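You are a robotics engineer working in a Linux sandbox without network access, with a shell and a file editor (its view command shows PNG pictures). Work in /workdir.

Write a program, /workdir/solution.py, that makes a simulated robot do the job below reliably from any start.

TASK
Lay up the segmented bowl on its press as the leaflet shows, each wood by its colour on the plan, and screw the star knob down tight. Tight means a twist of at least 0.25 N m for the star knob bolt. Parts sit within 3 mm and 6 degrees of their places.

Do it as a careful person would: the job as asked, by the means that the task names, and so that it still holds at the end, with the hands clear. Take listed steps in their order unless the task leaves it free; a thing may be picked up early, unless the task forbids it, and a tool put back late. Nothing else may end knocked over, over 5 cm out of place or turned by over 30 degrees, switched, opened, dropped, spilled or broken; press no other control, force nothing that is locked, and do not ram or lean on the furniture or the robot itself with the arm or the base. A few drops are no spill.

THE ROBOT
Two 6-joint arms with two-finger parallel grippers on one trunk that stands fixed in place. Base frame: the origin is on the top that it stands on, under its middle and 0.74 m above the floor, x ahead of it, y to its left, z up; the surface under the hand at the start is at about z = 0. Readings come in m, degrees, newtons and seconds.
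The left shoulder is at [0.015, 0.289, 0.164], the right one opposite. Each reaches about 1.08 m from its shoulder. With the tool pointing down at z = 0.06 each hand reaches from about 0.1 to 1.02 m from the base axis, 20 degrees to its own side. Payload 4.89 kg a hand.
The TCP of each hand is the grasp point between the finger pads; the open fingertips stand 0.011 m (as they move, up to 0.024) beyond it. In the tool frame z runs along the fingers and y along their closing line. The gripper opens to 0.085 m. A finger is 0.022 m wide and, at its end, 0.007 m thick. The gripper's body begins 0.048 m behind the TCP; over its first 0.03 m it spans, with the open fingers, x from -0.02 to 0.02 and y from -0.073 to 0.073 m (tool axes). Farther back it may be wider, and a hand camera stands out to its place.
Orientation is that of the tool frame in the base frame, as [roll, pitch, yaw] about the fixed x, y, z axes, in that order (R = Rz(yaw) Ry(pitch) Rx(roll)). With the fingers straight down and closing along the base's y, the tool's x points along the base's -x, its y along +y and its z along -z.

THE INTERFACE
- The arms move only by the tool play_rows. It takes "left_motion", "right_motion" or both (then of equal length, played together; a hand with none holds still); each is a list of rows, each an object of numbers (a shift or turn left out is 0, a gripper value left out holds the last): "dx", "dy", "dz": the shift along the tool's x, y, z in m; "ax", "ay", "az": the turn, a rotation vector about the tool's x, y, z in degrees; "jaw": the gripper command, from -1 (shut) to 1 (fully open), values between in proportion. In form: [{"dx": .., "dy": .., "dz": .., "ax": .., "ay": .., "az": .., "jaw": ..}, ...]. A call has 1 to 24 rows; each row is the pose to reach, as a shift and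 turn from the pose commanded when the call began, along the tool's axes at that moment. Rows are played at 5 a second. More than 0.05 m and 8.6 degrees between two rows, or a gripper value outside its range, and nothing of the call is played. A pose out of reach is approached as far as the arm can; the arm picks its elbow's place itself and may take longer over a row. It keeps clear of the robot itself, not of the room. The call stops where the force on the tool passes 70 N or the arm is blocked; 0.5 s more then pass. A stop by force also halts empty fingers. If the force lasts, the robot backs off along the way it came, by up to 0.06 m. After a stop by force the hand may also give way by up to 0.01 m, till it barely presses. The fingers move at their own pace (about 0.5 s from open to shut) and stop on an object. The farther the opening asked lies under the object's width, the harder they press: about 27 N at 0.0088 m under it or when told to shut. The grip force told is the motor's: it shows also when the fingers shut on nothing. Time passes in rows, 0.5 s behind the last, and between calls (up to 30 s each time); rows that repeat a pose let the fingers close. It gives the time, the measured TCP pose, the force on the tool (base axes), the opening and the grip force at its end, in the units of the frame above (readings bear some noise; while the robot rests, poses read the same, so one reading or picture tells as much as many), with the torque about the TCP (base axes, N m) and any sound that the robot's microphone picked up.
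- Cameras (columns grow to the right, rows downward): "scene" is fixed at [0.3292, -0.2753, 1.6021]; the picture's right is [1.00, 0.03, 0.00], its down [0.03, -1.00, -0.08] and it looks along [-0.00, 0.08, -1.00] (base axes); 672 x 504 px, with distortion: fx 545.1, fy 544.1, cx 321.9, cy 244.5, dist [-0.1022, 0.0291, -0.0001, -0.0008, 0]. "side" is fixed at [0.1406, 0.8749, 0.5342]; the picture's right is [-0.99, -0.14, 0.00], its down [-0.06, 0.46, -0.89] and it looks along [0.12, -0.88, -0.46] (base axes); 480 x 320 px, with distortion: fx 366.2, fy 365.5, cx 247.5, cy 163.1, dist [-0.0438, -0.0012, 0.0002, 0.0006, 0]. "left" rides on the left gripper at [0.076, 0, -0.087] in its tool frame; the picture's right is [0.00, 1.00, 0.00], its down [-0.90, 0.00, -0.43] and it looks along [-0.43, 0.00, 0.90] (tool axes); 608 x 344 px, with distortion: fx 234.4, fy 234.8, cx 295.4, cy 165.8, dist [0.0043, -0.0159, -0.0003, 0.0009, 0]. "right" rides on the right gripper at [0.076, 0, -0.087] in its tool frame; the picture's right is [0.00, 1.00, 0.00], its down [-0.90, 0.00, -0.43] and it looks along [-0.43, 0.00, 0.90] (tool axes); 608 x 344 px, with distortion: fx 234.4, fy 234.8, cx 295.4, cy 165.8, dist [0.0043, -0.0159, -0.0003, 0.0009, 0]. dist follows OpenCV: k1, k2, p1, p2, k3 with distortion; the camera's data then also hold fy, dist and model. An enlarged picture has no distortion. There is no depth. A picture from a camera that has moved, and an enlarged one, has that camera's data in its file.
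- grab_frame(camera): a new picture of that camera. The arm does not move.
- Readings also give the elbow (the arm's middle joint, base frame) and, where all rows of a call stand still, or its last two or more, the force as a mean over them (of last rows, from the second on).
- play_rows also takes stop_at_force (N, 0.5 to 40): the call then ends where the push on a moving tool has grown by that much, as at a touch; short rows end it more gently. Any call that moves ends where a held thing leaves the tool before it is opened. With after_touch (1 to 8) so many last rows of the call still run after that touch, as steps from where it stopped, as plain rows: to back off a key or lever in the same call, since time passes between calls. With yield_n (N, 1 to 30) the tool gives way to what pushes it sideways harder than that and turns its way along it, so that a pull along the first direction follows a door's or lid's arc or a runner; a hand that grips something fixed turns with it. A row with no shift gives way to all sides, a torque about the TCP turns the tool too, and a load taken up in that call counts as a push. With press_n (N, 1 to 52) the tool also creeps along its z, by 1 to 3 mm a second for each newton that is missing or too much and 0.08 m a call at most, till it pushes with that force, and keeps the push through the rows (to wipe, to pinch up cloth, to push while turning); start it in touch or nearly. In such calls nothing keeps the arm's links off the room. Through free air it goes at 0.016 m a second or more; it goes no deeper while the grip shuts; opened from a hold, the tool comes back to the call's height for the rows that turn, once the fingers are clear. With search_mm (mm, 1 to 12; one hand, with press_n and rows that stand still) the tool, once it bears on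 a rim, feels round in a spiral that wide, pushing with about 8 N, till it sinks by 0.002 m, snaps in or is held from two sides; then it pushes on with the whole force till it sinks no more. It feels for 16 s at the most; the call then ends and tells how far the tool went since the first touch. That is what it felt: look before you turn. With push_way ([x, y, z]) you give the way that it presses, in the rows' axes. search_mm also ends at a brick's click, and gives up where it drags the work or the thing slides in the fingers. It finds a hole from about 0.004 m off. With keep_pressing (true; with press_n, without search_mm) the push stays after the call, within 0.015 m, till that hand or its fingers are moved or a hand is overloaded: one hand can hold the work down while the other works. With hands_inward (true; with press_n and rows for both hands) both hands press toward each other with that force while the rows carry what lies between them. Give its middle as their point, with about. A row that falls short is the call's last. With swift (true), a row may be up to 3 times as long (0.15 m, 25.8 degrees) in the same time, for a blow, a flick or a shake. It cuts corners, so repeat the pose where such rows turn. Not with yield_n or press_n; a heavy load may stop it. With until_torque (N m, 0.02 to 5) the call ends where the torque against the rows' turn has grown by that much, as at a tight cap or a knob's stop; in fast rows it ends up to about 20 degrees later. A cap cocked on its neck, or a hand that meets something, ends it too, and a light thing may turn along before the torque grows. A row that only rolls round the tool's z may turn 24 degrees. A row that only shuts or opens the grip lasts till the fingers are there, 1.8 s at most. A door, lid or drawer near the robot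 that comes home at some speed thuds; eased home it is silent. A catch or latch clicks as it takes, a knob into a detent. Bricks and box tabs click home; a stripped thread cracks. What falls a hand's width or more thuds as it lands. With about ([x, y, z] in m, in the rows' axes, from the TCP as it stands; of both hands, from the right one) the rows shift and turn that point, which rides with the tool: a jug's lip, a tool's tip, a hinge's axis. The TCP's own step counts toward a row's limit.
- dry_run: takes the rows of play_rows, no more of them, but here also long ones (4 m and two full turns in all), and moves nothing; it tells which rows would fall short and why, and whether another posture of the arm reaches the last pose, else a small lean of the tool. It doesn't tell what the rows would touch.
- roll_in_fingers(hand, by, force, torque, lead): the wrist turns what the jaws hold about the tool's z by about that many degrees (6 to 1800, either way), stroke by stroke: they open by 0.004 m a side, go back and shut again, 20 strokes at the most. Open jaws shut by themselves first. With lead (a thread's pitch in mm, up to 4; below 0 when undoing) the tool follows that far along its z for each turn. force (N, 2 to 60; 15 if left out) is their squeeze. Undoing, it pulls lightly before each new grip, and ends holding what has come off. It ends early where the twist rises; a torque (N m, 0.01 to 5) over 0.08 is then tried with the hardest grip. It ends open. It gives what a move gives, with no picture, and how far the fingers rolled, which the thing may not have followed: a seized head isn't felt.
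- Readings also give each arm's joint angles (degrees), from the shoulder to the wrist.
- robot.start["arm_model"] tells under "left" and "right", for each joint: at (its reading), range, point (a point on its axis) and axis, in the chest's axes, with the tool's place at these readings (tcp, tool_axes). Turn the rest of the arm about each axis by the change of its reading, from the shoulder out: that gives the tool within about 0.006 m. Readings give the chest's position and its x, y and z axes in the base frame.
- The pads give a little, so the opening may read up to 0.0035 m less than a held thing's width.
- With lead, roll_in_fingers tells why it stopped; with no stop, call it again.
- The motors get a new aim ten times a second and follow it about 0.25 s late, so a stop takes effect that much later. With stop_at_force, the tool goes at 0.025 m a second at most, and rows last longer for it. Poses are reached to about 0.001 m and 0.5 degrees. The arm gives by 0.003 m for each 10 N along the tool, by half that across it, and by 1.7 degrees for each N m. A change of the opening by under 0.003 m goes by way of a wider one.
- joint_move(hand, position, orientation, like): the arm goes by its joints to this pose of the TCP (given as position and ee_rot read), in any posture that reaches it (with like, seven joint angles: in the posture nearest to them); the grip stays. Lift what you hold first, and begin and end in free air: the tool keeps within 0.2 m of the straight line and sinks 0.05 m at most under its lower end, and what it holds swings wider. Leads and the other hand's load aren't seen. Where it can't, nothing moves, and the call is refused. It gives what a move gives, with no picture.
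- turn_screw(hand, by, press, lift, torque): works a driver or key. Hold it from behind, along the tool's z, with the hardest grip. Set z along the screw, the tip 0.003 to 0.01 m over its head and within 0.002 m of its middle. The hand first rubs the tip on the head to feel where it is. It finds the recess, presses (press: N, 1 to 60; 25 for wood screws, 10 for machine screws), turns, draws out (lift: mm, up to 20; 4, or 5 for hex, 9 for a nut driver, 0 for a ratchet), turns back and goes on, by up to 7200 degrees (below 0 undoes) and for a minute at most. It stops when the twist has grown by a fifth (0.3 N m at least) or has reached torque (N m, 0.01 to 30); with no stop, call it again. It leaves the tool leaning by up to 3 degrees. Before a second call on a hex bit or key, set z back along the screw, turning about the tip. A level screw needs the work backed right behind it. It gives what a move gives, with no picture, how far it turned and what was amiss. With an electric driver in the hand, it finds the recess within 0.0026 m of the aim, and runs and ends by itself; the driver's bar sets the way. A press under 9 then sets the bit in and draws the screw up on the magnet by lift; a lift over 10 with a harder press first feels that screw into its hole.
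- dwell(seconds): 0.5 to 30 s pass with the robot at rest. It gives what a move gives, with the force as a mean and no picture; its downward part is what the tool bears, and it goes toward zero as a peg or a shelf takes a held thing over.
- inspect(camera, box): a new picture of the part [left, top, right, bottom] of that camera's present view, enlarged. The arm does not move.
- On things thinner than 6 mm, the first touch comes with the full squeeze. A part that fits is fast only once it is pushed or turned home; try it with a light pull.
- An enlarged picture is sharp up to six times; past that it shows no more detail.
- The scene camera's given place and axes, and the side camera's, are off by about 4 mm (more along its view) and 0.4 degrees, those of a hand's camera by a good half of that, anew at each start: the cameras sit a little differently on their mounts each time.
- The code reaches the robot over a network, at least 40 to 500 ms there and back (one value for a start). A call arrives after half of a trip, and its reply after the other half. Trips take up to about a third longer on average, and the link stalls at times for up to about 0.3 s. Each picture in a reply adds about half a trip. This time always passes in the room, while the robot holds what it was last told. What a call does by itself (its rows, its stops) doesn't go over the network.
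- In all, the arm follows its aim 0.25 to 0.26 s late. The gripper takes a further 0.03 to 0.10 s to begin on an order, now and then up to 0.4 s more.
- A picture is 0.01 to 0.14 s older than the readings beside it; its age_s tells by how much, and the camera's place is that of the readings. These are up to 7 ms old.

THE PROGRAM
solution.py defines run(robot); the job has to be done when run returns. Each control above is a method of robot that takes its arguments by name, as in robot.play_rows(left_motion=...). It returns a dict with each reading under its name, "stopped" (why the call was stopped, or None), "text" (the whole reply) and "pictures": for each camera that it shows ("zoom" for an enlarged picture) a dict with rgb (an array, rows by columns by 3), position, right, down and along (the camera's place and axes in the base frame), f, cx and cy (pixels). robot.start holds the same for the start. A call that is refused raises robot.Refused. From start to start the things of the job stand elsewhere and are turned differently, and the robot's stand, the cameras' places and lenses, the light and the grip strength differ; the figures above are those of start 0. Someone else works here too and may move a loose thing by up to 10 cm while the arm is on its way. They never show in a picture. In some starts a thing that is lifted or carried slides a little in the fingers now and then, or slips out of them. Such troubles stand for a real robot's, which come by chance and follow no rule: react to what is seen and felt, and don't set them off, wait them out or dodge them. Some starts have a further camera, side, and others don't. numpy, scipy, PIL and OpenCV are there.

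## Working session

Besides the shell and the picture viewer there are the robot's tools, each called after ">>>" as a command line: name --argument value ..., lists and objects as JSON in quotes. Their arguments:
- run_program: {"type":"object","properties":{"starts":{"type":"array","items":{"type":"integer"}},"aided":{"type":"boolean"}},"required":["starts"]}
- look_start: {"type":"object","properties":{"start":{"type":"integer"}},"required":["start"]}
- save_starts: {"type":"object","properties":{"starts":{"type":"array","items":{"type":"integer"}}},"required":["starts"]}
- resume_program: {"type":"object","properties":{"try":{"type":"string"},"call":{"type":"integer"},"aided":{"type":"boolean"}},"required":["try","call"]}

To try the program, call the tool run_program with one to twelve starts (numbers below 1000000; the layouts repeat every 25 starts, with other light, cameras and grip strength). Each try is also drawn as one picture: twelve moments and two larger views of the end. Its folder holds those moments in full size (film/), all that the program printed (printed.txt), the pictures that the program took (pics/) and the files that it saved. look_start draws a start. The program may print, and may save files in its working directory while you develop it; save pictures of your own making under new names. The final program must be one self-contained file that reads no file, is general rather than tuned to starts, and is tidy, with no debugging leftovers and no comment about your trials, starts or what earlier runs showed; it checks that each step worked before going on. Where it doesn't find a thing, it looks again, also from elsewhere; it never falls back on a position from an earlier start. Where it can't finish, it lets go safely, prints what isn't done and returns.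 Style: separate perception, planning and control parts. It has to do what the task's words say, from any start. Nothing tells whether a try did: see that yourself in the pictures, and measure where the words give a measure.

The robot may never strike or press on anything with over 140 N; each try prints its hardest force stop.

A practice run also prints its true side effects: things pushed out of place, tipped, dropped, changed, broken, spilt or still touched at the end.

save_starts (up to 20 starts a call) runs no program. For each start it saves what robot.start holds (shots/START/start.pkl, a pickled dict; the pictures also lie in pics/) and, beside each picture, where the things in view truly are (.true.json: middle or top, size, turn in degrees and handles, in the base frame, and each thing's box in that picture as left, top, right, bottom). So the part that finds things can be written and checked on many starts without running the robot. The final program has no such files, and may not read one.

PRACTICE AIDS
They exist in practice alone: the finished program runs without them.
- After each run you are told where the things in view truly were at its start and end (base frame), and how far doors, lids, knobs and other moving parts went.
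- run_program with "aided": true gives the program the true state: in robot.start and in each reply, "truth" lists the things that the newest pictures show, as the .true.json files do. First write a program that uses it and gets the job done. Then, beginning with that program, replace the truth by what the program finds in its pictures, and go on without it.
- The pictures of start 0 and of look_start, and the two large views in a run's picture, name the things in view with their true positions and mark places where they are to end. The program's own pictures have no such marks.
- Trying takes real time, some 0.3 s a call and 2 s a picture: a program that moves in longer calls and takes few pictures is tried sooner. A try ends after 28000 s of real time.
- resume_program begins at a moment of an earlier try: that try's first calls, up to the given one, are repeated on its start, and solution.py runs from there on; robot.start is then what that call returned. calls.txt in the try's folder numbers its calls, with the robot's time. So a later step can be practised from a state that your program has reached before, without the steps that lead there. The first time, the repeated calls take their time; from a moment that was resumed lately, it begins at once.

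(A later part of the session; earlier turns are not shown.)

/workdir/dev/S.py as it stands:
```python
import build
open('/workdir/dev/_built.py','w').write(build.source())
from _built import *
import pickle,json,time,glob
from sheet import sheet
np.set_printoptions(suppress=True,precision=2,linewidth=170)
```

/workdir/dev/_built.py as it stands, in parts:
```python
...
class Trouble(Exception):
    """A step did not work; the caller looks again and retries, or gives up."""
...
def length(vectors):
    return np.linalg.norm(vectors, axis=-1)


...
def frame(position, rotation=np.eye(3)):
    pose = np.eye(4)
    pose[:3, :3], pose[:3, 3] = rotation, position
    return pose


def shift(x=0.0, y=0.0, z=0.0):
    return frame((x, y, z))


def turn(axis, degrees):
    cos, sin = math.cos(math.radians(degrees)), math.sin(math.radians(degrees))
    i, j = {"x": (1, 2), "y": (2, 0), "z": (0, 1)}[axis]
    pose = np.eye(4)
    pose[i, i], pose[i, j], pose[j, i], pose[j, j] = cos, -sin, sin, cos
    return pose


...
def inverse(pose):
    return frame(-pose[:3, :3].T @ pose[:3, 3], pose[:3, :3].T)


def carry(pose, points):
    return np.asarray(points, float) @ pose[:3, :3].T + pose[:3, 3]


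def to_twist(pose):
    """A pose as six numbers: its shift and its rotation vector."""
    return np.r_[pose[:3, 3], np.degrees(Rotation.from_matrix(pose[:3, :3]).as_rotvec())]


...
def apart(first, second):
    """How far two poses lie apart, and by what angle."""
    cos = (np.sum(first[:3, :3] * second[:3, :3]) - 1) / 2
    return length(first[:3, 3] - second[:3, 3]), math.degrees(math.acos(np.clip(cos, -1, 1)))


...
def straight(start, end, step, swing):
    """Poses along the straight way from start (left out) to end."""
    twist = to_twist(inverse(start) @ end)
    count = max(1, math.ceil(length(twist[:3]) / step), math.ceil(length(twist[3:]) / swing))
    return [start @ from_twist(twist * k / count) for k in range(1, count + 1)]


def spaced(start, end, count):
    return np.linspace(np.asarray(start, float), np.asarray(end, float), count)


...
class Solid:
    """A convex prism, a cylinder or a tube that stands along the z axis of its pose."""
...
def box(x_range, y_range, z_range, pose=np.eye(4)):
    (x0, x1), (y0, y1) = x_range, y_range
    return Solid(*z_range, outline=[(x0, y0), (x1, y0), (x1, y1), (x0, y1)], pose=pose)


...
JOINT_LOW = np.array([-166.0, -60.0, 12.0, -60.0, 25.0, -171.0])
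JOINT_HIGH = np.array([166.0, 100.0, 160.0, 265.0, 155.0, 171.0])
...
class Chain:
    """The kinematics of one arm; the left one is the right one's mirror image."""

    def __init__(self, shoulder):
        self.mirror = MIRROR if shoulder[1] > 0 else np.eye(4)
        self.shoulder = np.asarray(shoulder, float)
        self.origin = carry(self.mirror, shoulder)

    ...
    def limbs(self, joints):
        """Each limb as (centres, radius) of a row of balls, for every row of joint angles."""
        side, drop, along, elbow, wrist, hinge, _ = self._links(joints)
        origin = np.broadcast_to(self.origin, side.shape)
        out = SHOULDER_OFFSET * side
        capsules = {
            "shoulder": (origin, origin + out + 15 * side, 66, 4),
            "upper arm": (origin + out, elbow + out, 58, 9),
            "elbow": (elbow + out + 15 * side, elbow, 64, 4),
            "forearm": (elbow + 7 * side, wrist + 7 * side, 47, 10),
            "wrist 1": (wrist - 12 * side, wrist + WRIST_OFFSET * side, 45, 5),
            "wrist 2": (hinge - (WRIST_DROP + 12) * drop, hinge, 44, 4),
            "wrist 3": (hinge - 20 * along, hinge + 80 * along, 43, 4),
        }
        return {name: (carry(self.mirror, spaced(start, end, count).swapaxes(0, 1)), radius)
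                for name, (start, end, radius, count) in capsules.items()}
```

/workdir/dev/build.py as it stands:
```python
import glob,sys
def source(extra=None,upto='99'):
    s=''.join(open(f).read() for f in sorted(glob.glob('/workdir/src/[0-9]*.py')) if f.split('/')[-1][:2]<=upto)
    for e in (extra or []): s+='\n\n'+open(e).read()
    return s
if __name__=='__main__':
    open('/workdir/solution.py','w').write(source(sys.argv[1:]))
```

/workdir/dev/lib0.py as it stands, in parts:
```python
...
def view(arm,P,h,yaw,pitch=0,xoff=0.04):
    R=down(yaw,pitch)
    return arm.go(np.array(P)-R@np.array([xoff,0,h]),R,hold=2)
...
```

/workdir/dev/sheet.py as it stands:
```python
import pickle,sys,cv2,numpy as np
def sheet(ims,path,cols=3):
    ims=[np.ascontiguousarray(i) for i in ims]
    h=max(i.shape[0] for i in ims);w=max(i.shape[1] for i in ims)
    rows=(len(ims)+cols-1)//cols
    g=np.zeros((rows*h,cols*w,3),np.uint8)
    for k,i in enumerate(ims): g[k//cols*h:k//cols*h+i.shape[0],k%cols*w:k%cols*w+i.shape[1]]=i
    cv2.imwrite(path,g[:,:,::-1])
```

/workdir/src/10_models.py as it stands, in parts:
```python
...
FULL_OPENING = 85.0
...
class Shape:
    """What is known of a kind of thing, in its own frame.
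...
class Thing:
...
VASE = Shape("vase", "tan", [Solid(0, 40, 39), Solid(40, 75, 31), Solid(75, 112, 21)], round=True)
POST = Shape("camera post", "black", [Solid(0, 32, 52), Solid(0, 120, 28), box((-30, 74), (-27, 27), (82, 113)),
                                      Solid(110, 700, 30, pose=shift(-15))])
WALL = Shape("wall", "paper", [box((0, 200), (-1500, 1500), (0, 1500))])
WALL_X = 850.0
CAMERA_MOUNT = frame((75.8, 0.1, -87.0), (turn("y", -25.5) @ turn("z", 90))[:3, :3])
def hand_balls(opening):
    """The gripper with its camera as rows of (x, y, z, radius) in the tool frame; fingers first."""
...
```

View /workdir/dev/a.png

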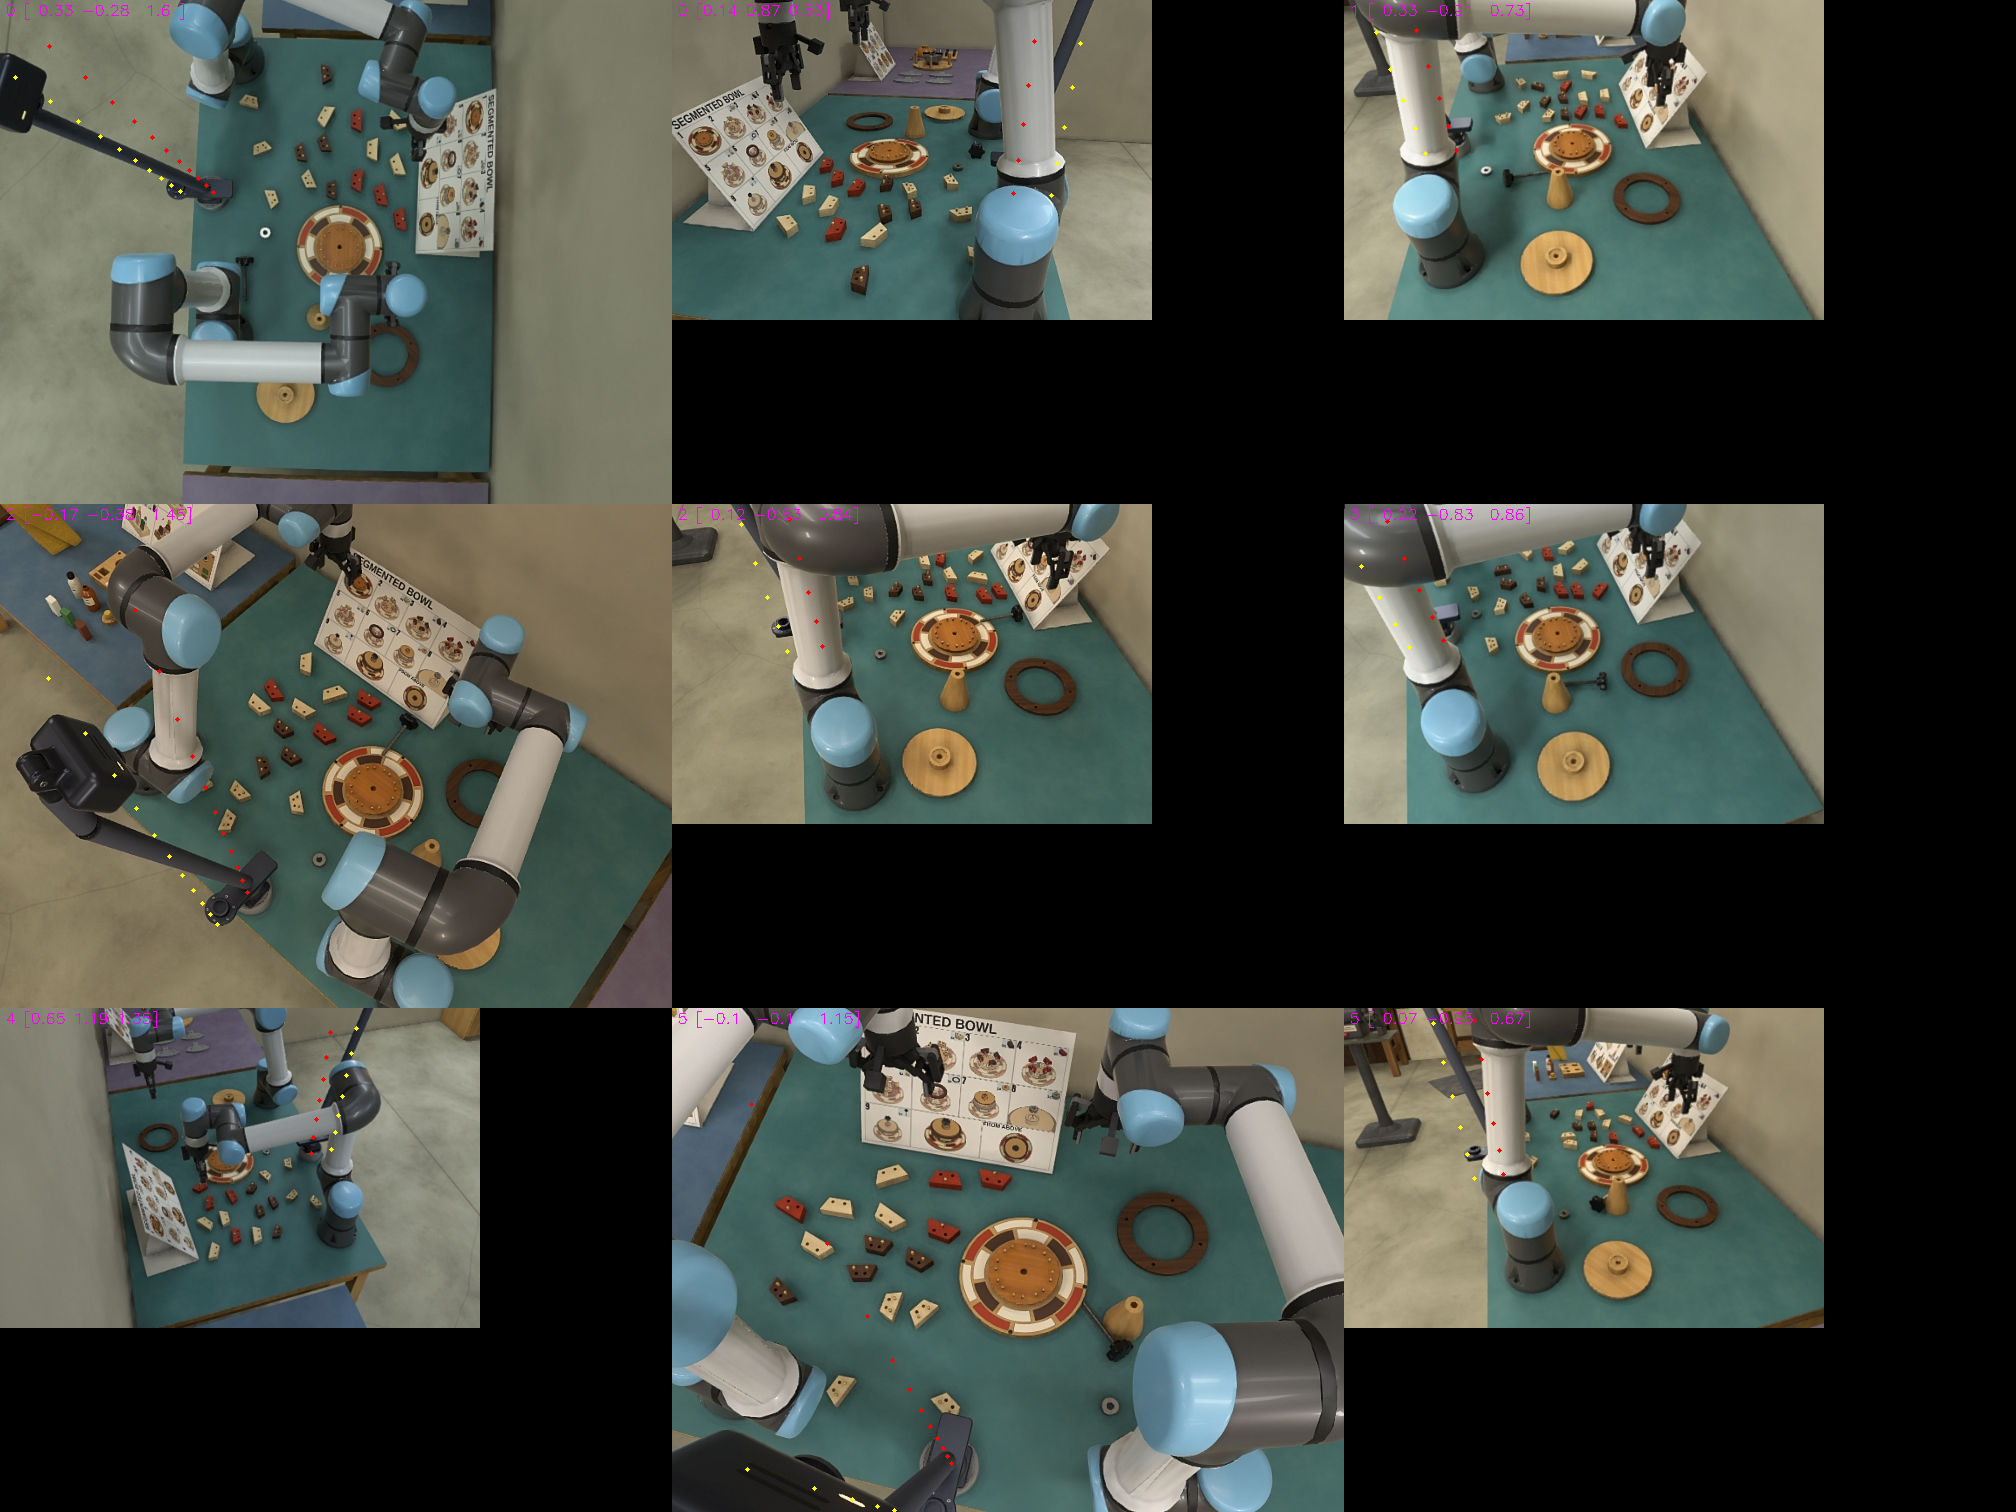

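```bash
cd /workdir/src; python - <<'EOF'
s=open('10_models.py').read()
old=s[s.index('POST = Shape('):s.index('WALL = Shape(')]
new='''MAST = Shape("mast", "black", [Solid(0, 32, 52), Solid(0, 120, 28), box((-130, 74), (-27, 27), (82, 113)),
                               Solid(0, 650, 22, pose=shift(z=110) @ turn("y", -14)),
                               box((-260, -70), (-100, 100), (700, 900))])
ARM_BASE = Shape("arm base", "black", [Solid(0, 100, 75), Solid(100, 230, 60)])
FIXED_CAMERA = Shape("camera", "black", [Solid(-40, 40, 50)])
'''
open('10_models.py','w').write(s.replace(old,new))
EOF
cat > 31_space.py <<'EOF'


ARM_MARGIN, ROBOT_MARGIN, TRAVEL_MARGIN = 10.0, 9.0, 24.0
PARKED = np.array([-160.0, 15.0, 85.0, 100.0, 90.0, 0.0])


def as_balls(limbs, names):
    """Some limbs as centres (poses x balls x 3) and radii."""
    chosen = [limbs[name] for name in names]
    return (np.concatenate([centres for centres, _ in chosen], 1),
            np.concatenate([np.full(centres.shape[1], radius) for centres, radius in chosen]))


def between_balls(centres, radii, others, other_radii):
    """For each pose, the least room between two sets of balls."""
    squares = (np.sum(centres**2, -1)[:, :, None] + np.sum(others**2, -1)[:, None]
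               - 2 * centres @ others.swapaxes(1, 2))
    return np.min(np.sqrt(np.maximum(squares, 0)) - radii[:, None] - other_radii, (1, 2))


def room_to_things(centres, radii, things, horizon=40.0):
    """For each pose, the least room between balls and things, up to the horizon."""
    room = np.full(len(centres), horizon)
    lowest = centres[..., 2] - radii
    for thing in things:
        poses, balls = np.nonzero(lowest < carry(thing.pose, thing.shape.corners)[:, 2].max() + horizon)
        points = centres[poses, balls]
        near = length(points - thing.centre) < thing.shape.reach + radii[balls] + horizon
        if near.any():
            np.minimum.at(room, poses[near], thing.distance(points[near]) - radii[balls[near]])
    return room


@dataclass
class Space:
    """The room that one arm has, with its fingers at an opening and perhaps a load between them."""
    chain: Chain
    things: list
    other_arm: tuple
    opening: float
    load: np.ndarray = field(default_factory=lambda: np.zeros((0, 3)))

    def room(self, joints):
        """For each row of joint angles, the least room anywhere; far below zero where out of reach."""
        joints = np.atleast_2d(joints)
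        room = np.full(len(joints), -99.0)
        valid = ~np.isnan(joints[:, 0])
        if valid.any():
            room[valid] = self._room(joints[valid])
        return room

    def _room(self, joints):
        tools, limbs = self.chain.tools(joints), self.chain.limbs(joints)
        balls = np.vstack([hand_balls(self.opening), np.c_[self.load, np.full(len(self.load), 2.0)]])
        hand = balls[:, :3] @ tools[:, :3, :3].swapaxes(1, 2) + tools[:, None, :3, 3]
        arm, arm_radii = as_balls(limbs, ("upper arm", "elbow", "forearm", "wrist 1", "wrist 2", "wrist 3"))
        centres, radii = np.concatenate([hand, arm], 1), np.r_[balls[:, 3], arm_radii + ARM_MARGIN]
        bases = [thing for thing in self.things if thing.shape is ARM_BASE]
        rest = [thing for thing in self.things if thing.shape is not ARM_BASE]
        wrist, wrist_radii = as_balls(limbs, ("wrist 2", "wrist 3"))
        front, front_radii = np.concatenate([hand, wrist], 1), np.r_[balls[:, 3], wrist_radii]
        robot = np.min([room_to_things(front, front_radii, bases),
                        between_balls(centres, radii, *self.other_arm),
                        between_balls(hand, balls[:, 3], *as_balls(limbs, ("forearm",))),
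                        between_balls(front, front_radii, *as_balls(limbs, ("shoulder", "upper arm"))) - 15], 0)
        table = np.min(centres[..., 2] - radii, 1)
        return np.min([room_to_things(centres, radii, rest), robot - ROBOT_MARGIN, table + 1], 0)

    def room_along(self, tools):
        return self.room(self.chain.joints(tools))

    def sweep(self, way, step=12.0):
        """Joint angles at short steps along a way through joint space."""
        pieces = [way[:1]]
        for start, end in zip(way, way[1:]):
            span = np.abs(end - start) @ np.radians([800, 800, 550, 350, 300, 150])
            pieces.append(spaced(start, end, 2 + int(span / step))[1:])
        return np.vstack(pieces)

    def _is_free(self, way, ends):
        """Whether a way keeps the travel margin, which may shrink towards its two ends."""
        for step in (80.0, 14.0):
            joints = self.sweep(way, step)
            places = self.chain.tools(joints)[:, :3, 3]
            needed = np.min([room - 2 + 0.2 * length(places - place) for place, room in ends], 0)
            if np.any(self.room(joints) < np.minimum(needed, TRAVEL_MARGIN)):
                return False
        return True

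    def _raised(self, tool, height, sideways=(0, 0)):
        return self.chain.joints(shift(*sideways, max(0.0, height - tool[2, 3])) @ tool)[0]

    def _ways(self, start, goal):
        """Ways to try: straight, then ever higher, then by random detours."""
        first, last = self.chain.tools([start, goal])
        yield [start, goal]
        for height in (130, 165, 200, 250, 320, 400):
            yield [start, self._raised(first, height), self._raised(last, height), goal]
        chance = np.random.default_rng(0)
        for attempt in range(500):
            ends = [self._raised(tool, chance.uniform(120, 400), chance.normal(0, 50, 2)) for tool in (first, last)]
            middle = (ends[0] + ends[1]) / 2 + chance.normal(0, (15, 15, 15, 0, 0, 40))
            middle[3] += middle[1] + middle[2] - (ends[0] + ends[1])[1:3].sum() / 2
            yield [start, ends[0], *[np.clip(middle, JOINT_LOW, JOINT_HIGH)] * (attempt % 2), ends[1], goal]

    def route(self, start, goal):
        """A free way between two sets of joint angles, or None."""
        ends = list(zip(self.chain.tools([start, goal])[:, :3, 3], self.room([start, goal])))
        for way in self._ways(start, goal):
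            way = np.array(way)
            if not np.isnan(way).any() and self._is_free(way, ends):
                return way
        return None
EOF
cat > 40_control.py <<'EOF'


# ======================================================================================
# Control
# ======================================================================================

ROW_STEP, ROW_SWING, ROWS_PER_CALL = 44.0, 7.8, 21


class Link:
    """The robot's controls, with its newest readings."""

    def __init__(self, robot):
        self.robot, self.reading = robot, dict(robot.start)

    def call(self, control, **arguments):
        try:
            reply = getattr(self.robot, control)(**arguments)
        except self.robot.Refused as refusal:
            raise Trouble(f"{control} was refused: {refusal}") from None
        self.reading.update(reply)
        return reply

    def lens(self, camera):
        """A camera's whole view, as it was at the start."""
        return Picture.from_reply(self.robot.start["pictures"][camera])

    def cameras(self):
        return [name for name in self.robot.start["pictures"] if name not in ("left", "right")]

    def enlarge(self, camera, corners):
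        reply = self.call("inspect", camera=camera, box=[int(round(value)) for value in corners])
        return Picture.from_reply(reply["pictures"]["zoom"])


class Arm:
    """One arm with its gripper and camera. Every motion starts from the measured pose."""

    def __init__(self, link, side):
        self.link, self.side = link, side
        foot = np.add(link.reading["chest position"], link.reading["arm_model"][side]["point"][0])
        self.chain = Chain(1000 * foot)
        self.lens = link.lens(side)
        self.offset = np.zeros(3)
        self.camera_error = np.eye(4)

    def _read(self, name):
        return np.array(self.link.reading[f"{self.side}_{name}"], float)

    @property
    def pose(self):
        rotation = Rotation.from_euler("xyz", self._read("ee_rot"), degrees=True).as_matrix()
        return frame(1000 * self._read("position") - self.offset, rotation)

    @property
    def joints(self):
        return np.delete(self._read("joint angles"), 2)

    @property
    def opening(self):
        return 1000 * float(self._read("finger_gap"))

    @property
    def force(self):
        return self._read("wrist_force")

    @property
    def torque(self):
        return self._read("torque")

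    def balls(self):
        """The whole arm as it stands: centres (1 x balls x 3) and radii."""
        limbs, hand = self.chain.limbs(self.joints), hand_balls(self.opening)
        centres, radii = as_balls(limbs, limbs)
        return np.concatenate([centres, carry(self.pose, hand[:, :3])[None], ], 1), np.r_[radii, hand[:, 3]]

    def _rows(self, poses, opening=None):
        back, rows = inverse(self.pose), []
        for pose in poses:
            twist = to_twist(back @ pose) * (0.001, 0.001, 0.001, 1, 1, 1)
            rows.append(dict(zip(("dx", "dy", "dz", "ax", "ay", "az"), map(float, twist))))
            if opening is not None:
                rows[-1]["jaw"] = float(np.clip(2 * opening / FULL_OPENING - 1, -1, 1))
        return {f"{self.side}_motion": rows}

    def play(self, poses, opening=None, **options):
        """Passes through poses, a row each; returns why the robot stopped early, or None."""
        for first in range(0, len(poses), ROWS_PER_CALL):
            part = poses[first:first + ROWS_PER_CALL]
            stopped = self.link.call("play_rows", **self._rows(part, opening), **options)["stopped"]
            if stopped:
                return stopped
            distance, angle = apart(self.pose, part[-1])
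            if first + ROWS_PER_CALL < len(poses) and (distance > 6 or angle > 3):
                return "the arm fell short"
        return None

    def can_pass(self, poses):
        """Whether the robot's own guard lets the tool pass through poses."""
        return "fall short" not in self.link.call("dry_run", **self._rows(poses))["text"]

    def move(self, target, step=ROW_STEP, opening=None, **options):
        """Goes straight to a pose; returns why the robot stopped early, or None."""
        return self.play(straight(self.pose, target, step, ROW_SWING), opening, **options)

    def settle(self, target, tolerance=0.5, tries=4):
        """Works off what is left of a move; the joints creep in small steps."""
        for _ in range(tries):
            distance, angle = apart(self.pose, target)
            if distance < tolerance and angle < tolerance:
                return
            self.move(target)

    def travel(self, space, goal, opening=None):
        """Goes through free air to a set of joint angles."""
        for _ in range(3):
            way = space.route(self.joints, goal)
            if way is None:
                raise Trouble(f"the {self.side} arm finds no free way")
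            poses = []
            for leg in zip(way, way[1:]):
                poses += thinned(self.chain.tools(space.sweep(np.array(leg), 4.0)))
            stopped = self.play(poses, opening)
            if stopped and "fell short" not in stopped:
                raise Trouble(f"the {self.side} arm stopped on its way: {stopped}")
            if np.abs(self.joints - goal).max() < 4:
                return
        raise Trouble(f"the {self.side} arm did not arrive")

    def set_opening(self, opening):
        return self.play([self.pose] * 3, opening)

    def look(self, points, border=8.0):
        """An enlarged picture from the hand's camera that holds the points."""
        lens = self.lens.placed(self.pose @ CAMERA_MOUNT @ self.camera_error)
        picture = self.link.enlarge(self.side, lens.frame_round(points, border))
        return picture.placed(picture.pose @ self.camera_error)


def thinned(poses):
    """As few of closely spaced poses as make rows; the last comes twice, so that no corner is cut."""
    kept = [poses[0]]
    for pose, following in zip(poses[1:], poses[2:]):
        distance, angle = apart(kept[-1], following)
        if distance > ROW_STEP - 6 or angle > ROW_SWING - 0.8:
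            kept.append(pose)
    moves = apart(poses[0], poses[-1]) > (0.1, 0.1) or len(kept) > 1
    return kept[1:] + [poses[-1]] * (2 if moves else 0)
EOF
cat > 20_picture.py <<'EOF'


# ======================================================================================
# Perception
# ======================================================================================

class Picture:
    """A picture without distortion; its pose has x to the right, y downward and z along the view."""

    def __init__(self, rgb, pose, focal, centre):
        self.rgb, self.pose, self.focal, self.centre = rgb, pose, focal, np.asarray(centre, float)
        self.size = np.array(rgb.shape[1::-1])
        self._smooth = None

    @classmethod
    def from_reply(cls, data):
        left, _, right = np.linalg.svd(np.array([data["right"], data["down"], data["along"]], float).T)
        pose = frame(1000 * np.asarray(data["position"], float), left @ right)
        return cls(np.asarray(data["rgb"]), pose, float(data["f"]), (data["cx"], data["cy"]))

    def placed(self, pose):
        return Picture(self.rgb, pose, self.focal, self.centre)

    @property
    def eye(self):
        return self.pose[:3, 3]

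    @property
    def smooth(self):
        if self._smooth is None:
            self._smooth = cv2.GaussianBlur(self.rgb.astype(np.float32), (0, 0), 0.7)
        return self._smooth

    def project(self, points):
        local = (points - self.eye) @ self.pose[:3, :3]
        return self.centre + self.focal * local[..., :2] / np.maximum(local[..., 2:], 1.0)

    def on_level(self, pixels, height):
        """The points at a height that pixels show."""
        pixels = (np.asarray(pixels, float) - self.centre) / self.focal
        rays = np.concatenate([pixels, np.ones_like(pixels[..., :1])], -1) @ self.pose[:3, :3].T
        return self.eye + rays * (height - self.eye[2]) / rays[..., 2:]

    def holds(self, pixels, border=0.0):
        return np.all((pixels >= border) & (pixels <= self.size - 1 - border), -1)

    def pixels_per_mm(self, point):
        return self.focal / max((point - self.eye) @ self.pose[:3, 2], 1.0)

    def frame_round(self, points, border):
        """The box [left, top, right, bottom] in this view that holds the points with a border."""
        pixels, border = self.project(points), border * self.pixels_per_mm(np.mean(points, 0))
        low = np.clip(pixels.min(0) - border, 0, self.size - 60)
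        return np.r_[low, np.clip(pixels.max(0) + border, low + 60, self.size)]
EOF
cd ../dev; cat > t_survey.py <<'EOF'
def run(robot):
    import pickle
    link=Link(robot);arms=[Arm(link,s) for s in('left','right')]
    things=[Thing(MAST,np.eye(4)),Thing(WALL,shift(WALL_X))]+[Thing(ARM_BASE,shift(*a.chain.shoulder[:2])) for a in arms]
    things+=[Thing(FIXED_CAMERA,shift(*link.lens(c).eye)) for c in link.cameras()]
    clutter=Shape('x','',[box((150,850),(-700,700),(0,115))]);
    things+=[Thing(clutter,np.eye(4)),Thing(Shape('l','',[box((0,6),(-300,300),(0,306),turn('y',29))]),shift(590,150))]
    for a,b in (arms,arms[::-1]):
        sp=Space(a.chain,things,b.balls(),a.opening)
        print(a.side,a.joints,a.pose[:3,3],sp.room([a.joints,PARKED]))
        print(sp.route(a.joints,PARKED))
        a.travel(sp,PARKED);print(a.joints,link.reading['time_s'])
    L=link.lens('scene');w,h=L.size;tiles=[]
    for i in range(3):
        for j in range(3):
            tiles.append(link.enlarge('scene',[max(0,i*w/3-6),max(0,j*h/3-5),min(w,(i+1)*w/3+6),min(h,(j+1)*h/3+5)]))
    pickle.dump(dict(tiles=[(t.rgb,t.pose,t.focal,t.centre) for t in tiles],reading={k:v for k,v in link.reading.items() if k!='pictures'},full=link.call('grab_frame',camera='scene')['pictures']['scene']),open('survey.pkl','wb'))
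EOF
python build.py t_survey.py; cat > t0.py <<'EOF'
from S import *
class R: pass
for i in range(20):
    r=R();r.start=pickle.load(open(f'../shots/{i}/start.pkl','rb'))
    link=Link(r);arms=[Arm(link,s) for s in('left','right')]
    things=[Thing(MAST,np.eye(4)),Thing(WALL,shift(WALL_X))]+[Thing(ARM_BASE,shift(*a.chain.shoulder[:2])) for a in arms]
    things+=[Thing(FIXED_CAMERA,shift(*link.lens(c).eye)) for c in link.cameras()]
    clutter=Shape('x','',[box((150,850),(-700,700),(0,115))]);
    things+=[Thing(clutter,np.eye(4)),Thing(Shape('l','',[box((0,6),(-300,300),(0,306),turn('y',29))]),shift(590,150))]
    print(i,[link.lens(c).eye.round() for c in link.cameras()],link.lens('scene').size,link.lens('left').size,link.lens('left').focal)
    for a,b in (arms,arms[::-1]):
        sp=Space(a.chain,things,b.balls(),a.opening);t=time.time();w=sp.route(a.joints,PARKED)
        print('   ',a.side,a.pose[:3,3].round(),sp.room([a.joints,PARKED]),None if w is None else a.chain.tools(w)[:,:3,3].round().tolist(),round(time.time()-t,2))
EOF
python t0.py
```

```text
0 [array([ 329., -275., 1602.]), array([141., 875., 534.])] [672 504] [608 344] 234.4
    left [550. 110. 296.] [31.   -2.94] None 4.87
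    right [ 486. -280.  350.] [31.   -2.94] None 3.96
1 [array([ 126.,    6., 1192.]), array([ 330., -908.,  727.])] [672 504] [608 344] 234.4
    left [494. 337. 351.] [20.33 -3.08] None 3.65
    right [ 585. -180.  282.] [31.   -3.08] None 4.56
2 [array([-173., -382., 1453.]), array([ 117., -828.,  845.])] [672 504] [608 344] 234.4
    left [678. 333. 272.] [25.18 -3.08] None 4.42
    right [ 536. -165.  305.] [31.   -3.08] None 4.36
3 [array([  90., -234., 1152.]), array([ 223., -833.,  861.])] [672 504] [608 344] 234.4
    left [528. 189. 332.] [31.   -2.94] None 3.57
    right [ 527. -191.  315.] [31.   -2.94] None 3.64
4 [array([ 119., -162., 1180.]), array([ 652., 1193., 1352.])] [672 504] [608 344] 234.4
    left [524. 201. 262.] [31.  -2.8] None 4.83
    right [ 623. -226.  326.] [31.  -2.8] None 4.06
5 [array([-102.,  -99., 1154.]), array([  73., -946.,  675.])] [672 504] [608 344] 234.4
    left [525. 198. 343.] [31.   -3.01] None 3.97
    right [ 542. -147.  271.] [31.   -3.01] None 3.96
6 [array([ 333., -295., 1580.]), array([220., 775., 693.])] [672 504] [608 344] 234.4
    left [620. 140. 282.] [31.   -2.79] None 5.15
    right [ 556. -302.  261.] [30.58 -2.79] None 4.07
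7 [array([  52., -383., 1198.]), array([ 635.,  -55., 1198.])] [672 504] [608 344] 234.4
    left [639. 387. 335.] [13.98 -3.01] None 3.18
    right [ 674. -293.  280.] [31.   -3.01] None 3.31
8 [array([ 125.,  -36., 1212.]), array([179., 774., 711.])] [672 504] [608 344] 234.4
    left [536. 166. 256.] [31.   -2.87] None 3.81
    right [ 545. -320.  320.] [26.22 -2.87] None 2.77
9 [array([  82., -129., 1154.]), array([-160., 1074., 1453.])] [672 504] [608 344] 234.4
    left [652. 350. 275.] [21.72 -2.86] None 2.24
    right [ 545. -134.  264.] [31.   -2.86] None 2.71
10 [array([  53.,  -20., 1171.]), array([ 266., 1222., 1418.])] [672 504] [608 344] 234.4
    left [528. 190. 319.] [31.   -2.85] None 2.91
    right [ 579. -285.  268.] [31.   -2.85] None 3.36
11 [array([   2.,  -15., 1213.]), array([ 719., 1207.,  916.])] [672 504] [608 344] 234.4
    left [456. 327. 344.] [22.1  -2.85] None 4.24
    right [555. -84. 334.] [31.   -2.85] None 4.32
12 [array([  38., -114., 1212.]), array([ 728.,  375., 1016.])] [672 504] [608 344] 234.4
    left [518. 325. 263.] [24.38 -2.87] None 4.43
    right [ 538. -161.  343.] [31.   -2.87] None 4.3
13 [array([  71., -161., 1203.]), array([ 44., 816., 763.])] [672 504] [608 344] 234.4
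    left [571. 258. 270.] [31.   -3.09] None 4.46
    right [ 540. -150.  297.] [31.   -3.09] None 4.14
14 [array([  55.,  108., 1148.]), array([   5., 1081., 1452.])] [672 504] [608 344] 234.4
    left [602. 311. 347.] [28.76 -3.01] None 3.67
    right [ 534. -173.  289.] [31.   -3.01] None 3.23
15 [array([ 112., -167., 1244.]), array([147., 776., 705.])] [672 504] [608 344] 234.4
    left [621. 134. 264.] [31.   -2.79] None 3.61
    right [ 503. -386.  319.] [ 8.79 -2.79] None 3.78
16 [array([ 253., -154., 1190.]), array([-296., 1290., 1182.])] [672 504] [608 344] 234.4
    left [488. 278. 324.] [31. -3.] None 4.93
    right [ 640. -165.  277.] [31. -3.] None 4.59
17 [array([  35., -103., 1229.]), array([  59., -990.,  735.])] [672 504] [608 344] 234.4
    left [535. 170. 323.] [31.   -3.01] None 4.16
    right [ 542. -304.  285.] [30.01 -3.01] None 4.66
18 [array([  71.,  -28., 1268.]), array([  364., -1000.,   707.])] [672 504] [608 344] 234.4
    left [605. 262. 268.] [31.   -2.88] None 5.25
    right [ 526. -194.  320.] [31.   -2.88] None 5.02
19 [array([  83., -127., 1192.]), array([ 581., -295., 1505.])] [672 504] [608 344] 234.4
    left [540. 367. 347.] [14.63 -2.84] None 4.24
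    right [ 533. -176.  346.] [31.   -2.84] None 4.26
```

```bash
cd /workdir/dev; sed -i 's/box((150,850),(-700,700),(0,115))/box((290,850),(-700,700),(0,115)),box((-100,850),(-700,700),(0,40))/' t0.py t_survey.py; python t0.py | cut -c1-220; python build.py t_survey.py
```

```text
0 [array([ 329., -275., 1602.]), array([141., 875., 534.])] [672 504] [608 344] 234.4
    left [550. 110. 296.] [31. 31.] [[550.0, 111.0, 296.0], [516.0, 177.0, 296.0], [262.0, 995.0, 62.0], [-415.0, 750.0, 264.0], [-454.0, 750.0, 264.0]] 0.96
    right [ 486. -280.  350.] [31. 31.] [[486.0, -280.0, 350.0], [-454.0, -750.0, 264.0]] 0.04
1 [array([ 126.,    6., 1192.]), array([ 330., -908.,  727.])] [672 504] [608 344] 234.4
    left [494. 337. 351.] [31. 31.] [[495.0, 337.0, 351.0], [-454.0, 750.0, 264.0]] 0.04
    right [ 585. -180.  282.] [31. 31.] [[585.0, -180.0, 281.0], [-454.0, -750.0, 264.0]] 0.03
2 [array([-173., -382., 1453.]), array([ 117., -828.,  845.])] [672 504] [608 344] 234.4
    left [678. 333. 272.] [31. 31.] [[677.0, 333.0, 272.0], [-454.0, 750.0, 264.0]] 0.03
    right [ 536. -165.  305.] [31. 31.] [[536.0, -165.0, 305.0], [-454.0, -750.0, 264.0]] 0.04
3 [array([  90., -234., 1152.]), array([ 223., -833.,  861.])] [672 504] [608 344] 234.4
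    left [528. 189. 332.] [31. 31.] [[528.0, 189.0, 332.0], [-454.0, 750.0, 264.0]] 0.05
    right [ 527. -191.  315.] [31. 31.] [[527.0, -191.0, 316.0], [-454.0, -750.0, 264.0]] 0.05
4 [array([ 119., -162., 1180.]), array([ 652., 1193., 1352.])] [672 504] [608 344] 234.4
    left [524. 201. 262.] [31. 31.] [[523.0, 201.0, 263.0], [-454.0, 750.0, 265.0]] 0.05
    right [ 623. -226.  326.] [31. 31.] [[623.0, -226.0, 326.0], [-454.0, -750.0, 265.0]] 0.04
5 [array([-102.,  -99., 1154.]), array([  73., -946.,  675.])] [672 504] [608 344] 234.4
    left [525. 198. 343.] [31. 31.] [[525.0, 199.0, 343.0], [-454.0, 750.0, 264.0]] 0.05
    right [ 542. -147.  271.] [31. 31.] [[542.0, -146.0, 271.0], [-454.0, -750.0, 264.0]] 0.05
6 [array([ 333., -295., 1580.]), array([220., 775., 693.])] [672 504] [608 344] 234.4
    left [620. 140. 282.] [31. 31.] [[621.0, 140.0, 283.0], [621.0, 140.0, 320.0], [-454.0, 750.0, 320.0], [-454.0, 750.0, 265.0]] 0.08
    right [ 556. -302.  261.] [31. 31.] [[556.0, -302.0, 262.0], [-454.0, -750.0, 265.0]] 0.03
7 [array([  52., -383., 1198.]), array([ 635.,  -55., 1198.])] [672 504] [608 344] 234.4
    left [639. 387. 335.] [31. 31.] [[639.0, 387.0, 335.0], [-454.0, 750.0, 264.0]] 0.03
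    right [ 674. -293.  280.] [31. 31.] [[674.0, -293.0, 279.0], [-454.0, -750.0, 264.0]] 0.03
8 [array([ 125.,  -36., 1212.]), array([179., 774., 711.])] [672 504] [608 344] 234.4
    left [536. 166. 256.] [31. 31.] [[536.0, 167.0, 257.0], [-454.0, 750.0, 264.0]] 0.04
    right [ 545. -320.  320.] [31. 31.] [[545.0, -319.0, 319.0], [-454.0, -750.0, 264.0]] 0.04
9 [array([  82., -129., 1154.]), array([-160., 1074., 1453.])] [672 504] [608 344] 234.4
    left [652. 350. 275.] [31. 31.] [[651.0, 350.0, 275.0], [-454.0, 750.0, 265.0]] 0.04
    right [ 545. -134.  264.] [31. 31.] [[545.0, -133.0, 264.0], [-454.0, -750.0, 265.0]] 0.04
10 [array([  53.,  -20., 1171.]), array([ 266., 1222., 1418.])] [672 504] [608 344] 234.4
    left [528. 190. 319.] [31. 31.] [[528.0, 190.0, 319.0], [-454.0, 750.0, 265.0]] 0.04
    right [ 579. -285.  268.] [31. 31.] [[579.0, -285.0, 268.0], [-454.0, -750.0, 265.0]] 0.03
11 [array([   2.,  -15., 1213.]), array([ 719., 1207.,  916.])] [672 504] [608 344] 234.4
    left [456. 327. 344.] [31. 31.] [[456.0, 327.0, 345.0], [-454.0, 750.0, 265.0]] 0.05
    right [555. -84. 334.] [31. 31.] [[555.0, -84.0, 334.0], [-454.0, -750.0, 265.0]] 0.04
12 [array([  38., -114., 1212.]), array([ 728.,  375., 1016.])] [672 504] [608 344] 234.4
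    left [518. 325. 263.] [31. 31.] [[519.0, 325.0, 264.0], [-454.0, 750.0, 264.0]] 0.04
    right [ 538. -161.  343.] [31. 31.] [[538.0, -161.0, 344.0], [-454.0, -750.0, 264.0]] 0.04
13 [array([  71., -161., 1203.]), array([ 44., 816., 763.])] [672 504] [608 344] 234.4
    left [571. 258. 270.] [31. 31.] [[571.0, 258.0, 270.0], [-454.0, 750.0, 264.0]] 0.04
    right [ 540. -150.  297.] [31. 31.] [[540.0, -150.0, 297.0], [-454.0, -750.0, 264.0]] 0.04
14 [array([  55.,  108., 1148.]), array([   5., 1081., 1452.])] [672 504] [608 344] 234.4
    left [602. 311. 347.] [31. 31.] [[603.0, 312.0, 347.0], [-454.0, 750.0, 264.0]] 0.04
    right [ 534. -173.  289.] [31. 31.] [[534.0, -173.0, 288.0], [-454.0, -750.0, 264.0]] 0.04
15 [array([ 112., -167., 1244.]), array([147., 776., 705.])] [672 504] [608 344] 234.4
    left [621. 134. 264.] [31. 31.] [[621.0, 134.0, 264.0], [621.0, 134.0, 320.0], [-454.0, 750.0, 320.0], [-454.0, 750.0, 265.0]] 0.08
    right [ 503. -386.  319.] [31. 31.] [[503.0, -385.0, 319.0], [-454.0, -750.0, 265.0]] 0.04
16 [array([ 253., -154., 1190.]), array([-296., 1290., 1182.])] [672 504] [608 344] 234.4
    left [488. 278. 324.] [31. 31.] [[488.0, 278.0, 324.0], [-454.0, 750.0, 264.0]] 0.04
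    right [ 640. -165.  277.] [31. 31.] [[640.0, -165.0, 277.0], [-454.0, -750.0, 264.0]] 0.04
17 [array([  35., -103., 1229.]), array([  59., -990.,  735.])] [672 504] [608 344] 234.4
    left [535. 170. 323.] [31. 31.] [[535.0, 170.0, 323.0], [-454.0, 750.0, 264.0]] 0.04
    right [ 542. -304.  285.] [31. 31.] [[542.0, -304.0, 286.0], [-454.0, -750.0, 264.0]] 0.04
18 [array([  71.,  -28., 1268.]), array([  364., -1000.,   707.])] [672 504] [608 344] 234.4
    left [605. 262. 268.] [31. 31.] [[605.0, 262.0, 268.0], [-454.0, 750.0, 264.0]] 0.03
    right [ 526. -194.  320.] [31. 31.] [[526.0, -194.0, 320.0], [-454.0, -750.0, 264.0]] 0.03
19 [array([  83., -127., 1192.]), array([ 581., -295., 1505.])] [672 504] [608 344] 234.4
    left [540. 367. 347.] [31. 31.] [[540.0, 367.0, 348.0], [-454.0, 750.0, 265.0]] 0.04
    right [ 533. -176.  346.] [31. 31.] [[533.0, -175.0, 346.0], [-454.0, -750.0, 265.0]] 0.03
```

```bash
cd /workdir/dev; python - <<'EOF'
s=open('../src/10_models.py').read()
s=s.replace('FIXED_CAMERA = Shape("camera", "black", [Solid(-40, 40, 50)])\n','')
old=s[s.index('WALL = Shape('):s.index('CAMERA_MOUNT')]
new='''ROOM = Shape("wall and next benches", "paper", [box((850, 1000), (-1500, 1500), (0, 1500)),
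                                                box((-100, 850), (800, 1500), (0, 150)),
                                                box((-100, 850), (-1500, -900), (0, 150))])

'''
open('../src/10_models.py','w').write(s.replace(old,new))
for f in('t0.py','t_survey.py'):
    s=open(f).read().replace('Thing(WALL,shift(WALL_X))','Thing(ROOM,np.eye(4))')
    s='\n'.join(l for l in s.split('\n') if 'FIXED_CAMERA' not in l);open(f,'w').write(s)
EOF
python t0.py | grep -c None; python t0.py | head -3; python build.py t_survey.py
```

```text
0
0 [array([ 329., -275., 1602.]), array([141., 875., 534.])] [672 504] [608 344] 234.4
    left [550. 110. 296.] [31. 31.] [[550.0, 111.0, 296.0], [-454.0, 750.0, 264.0]] 0.06
    right [ 486. -280.  350.] [31. 31.] [[486.0, -280.0, 350.0], [-454.0, -750.0, 264.0]] 0.04
```

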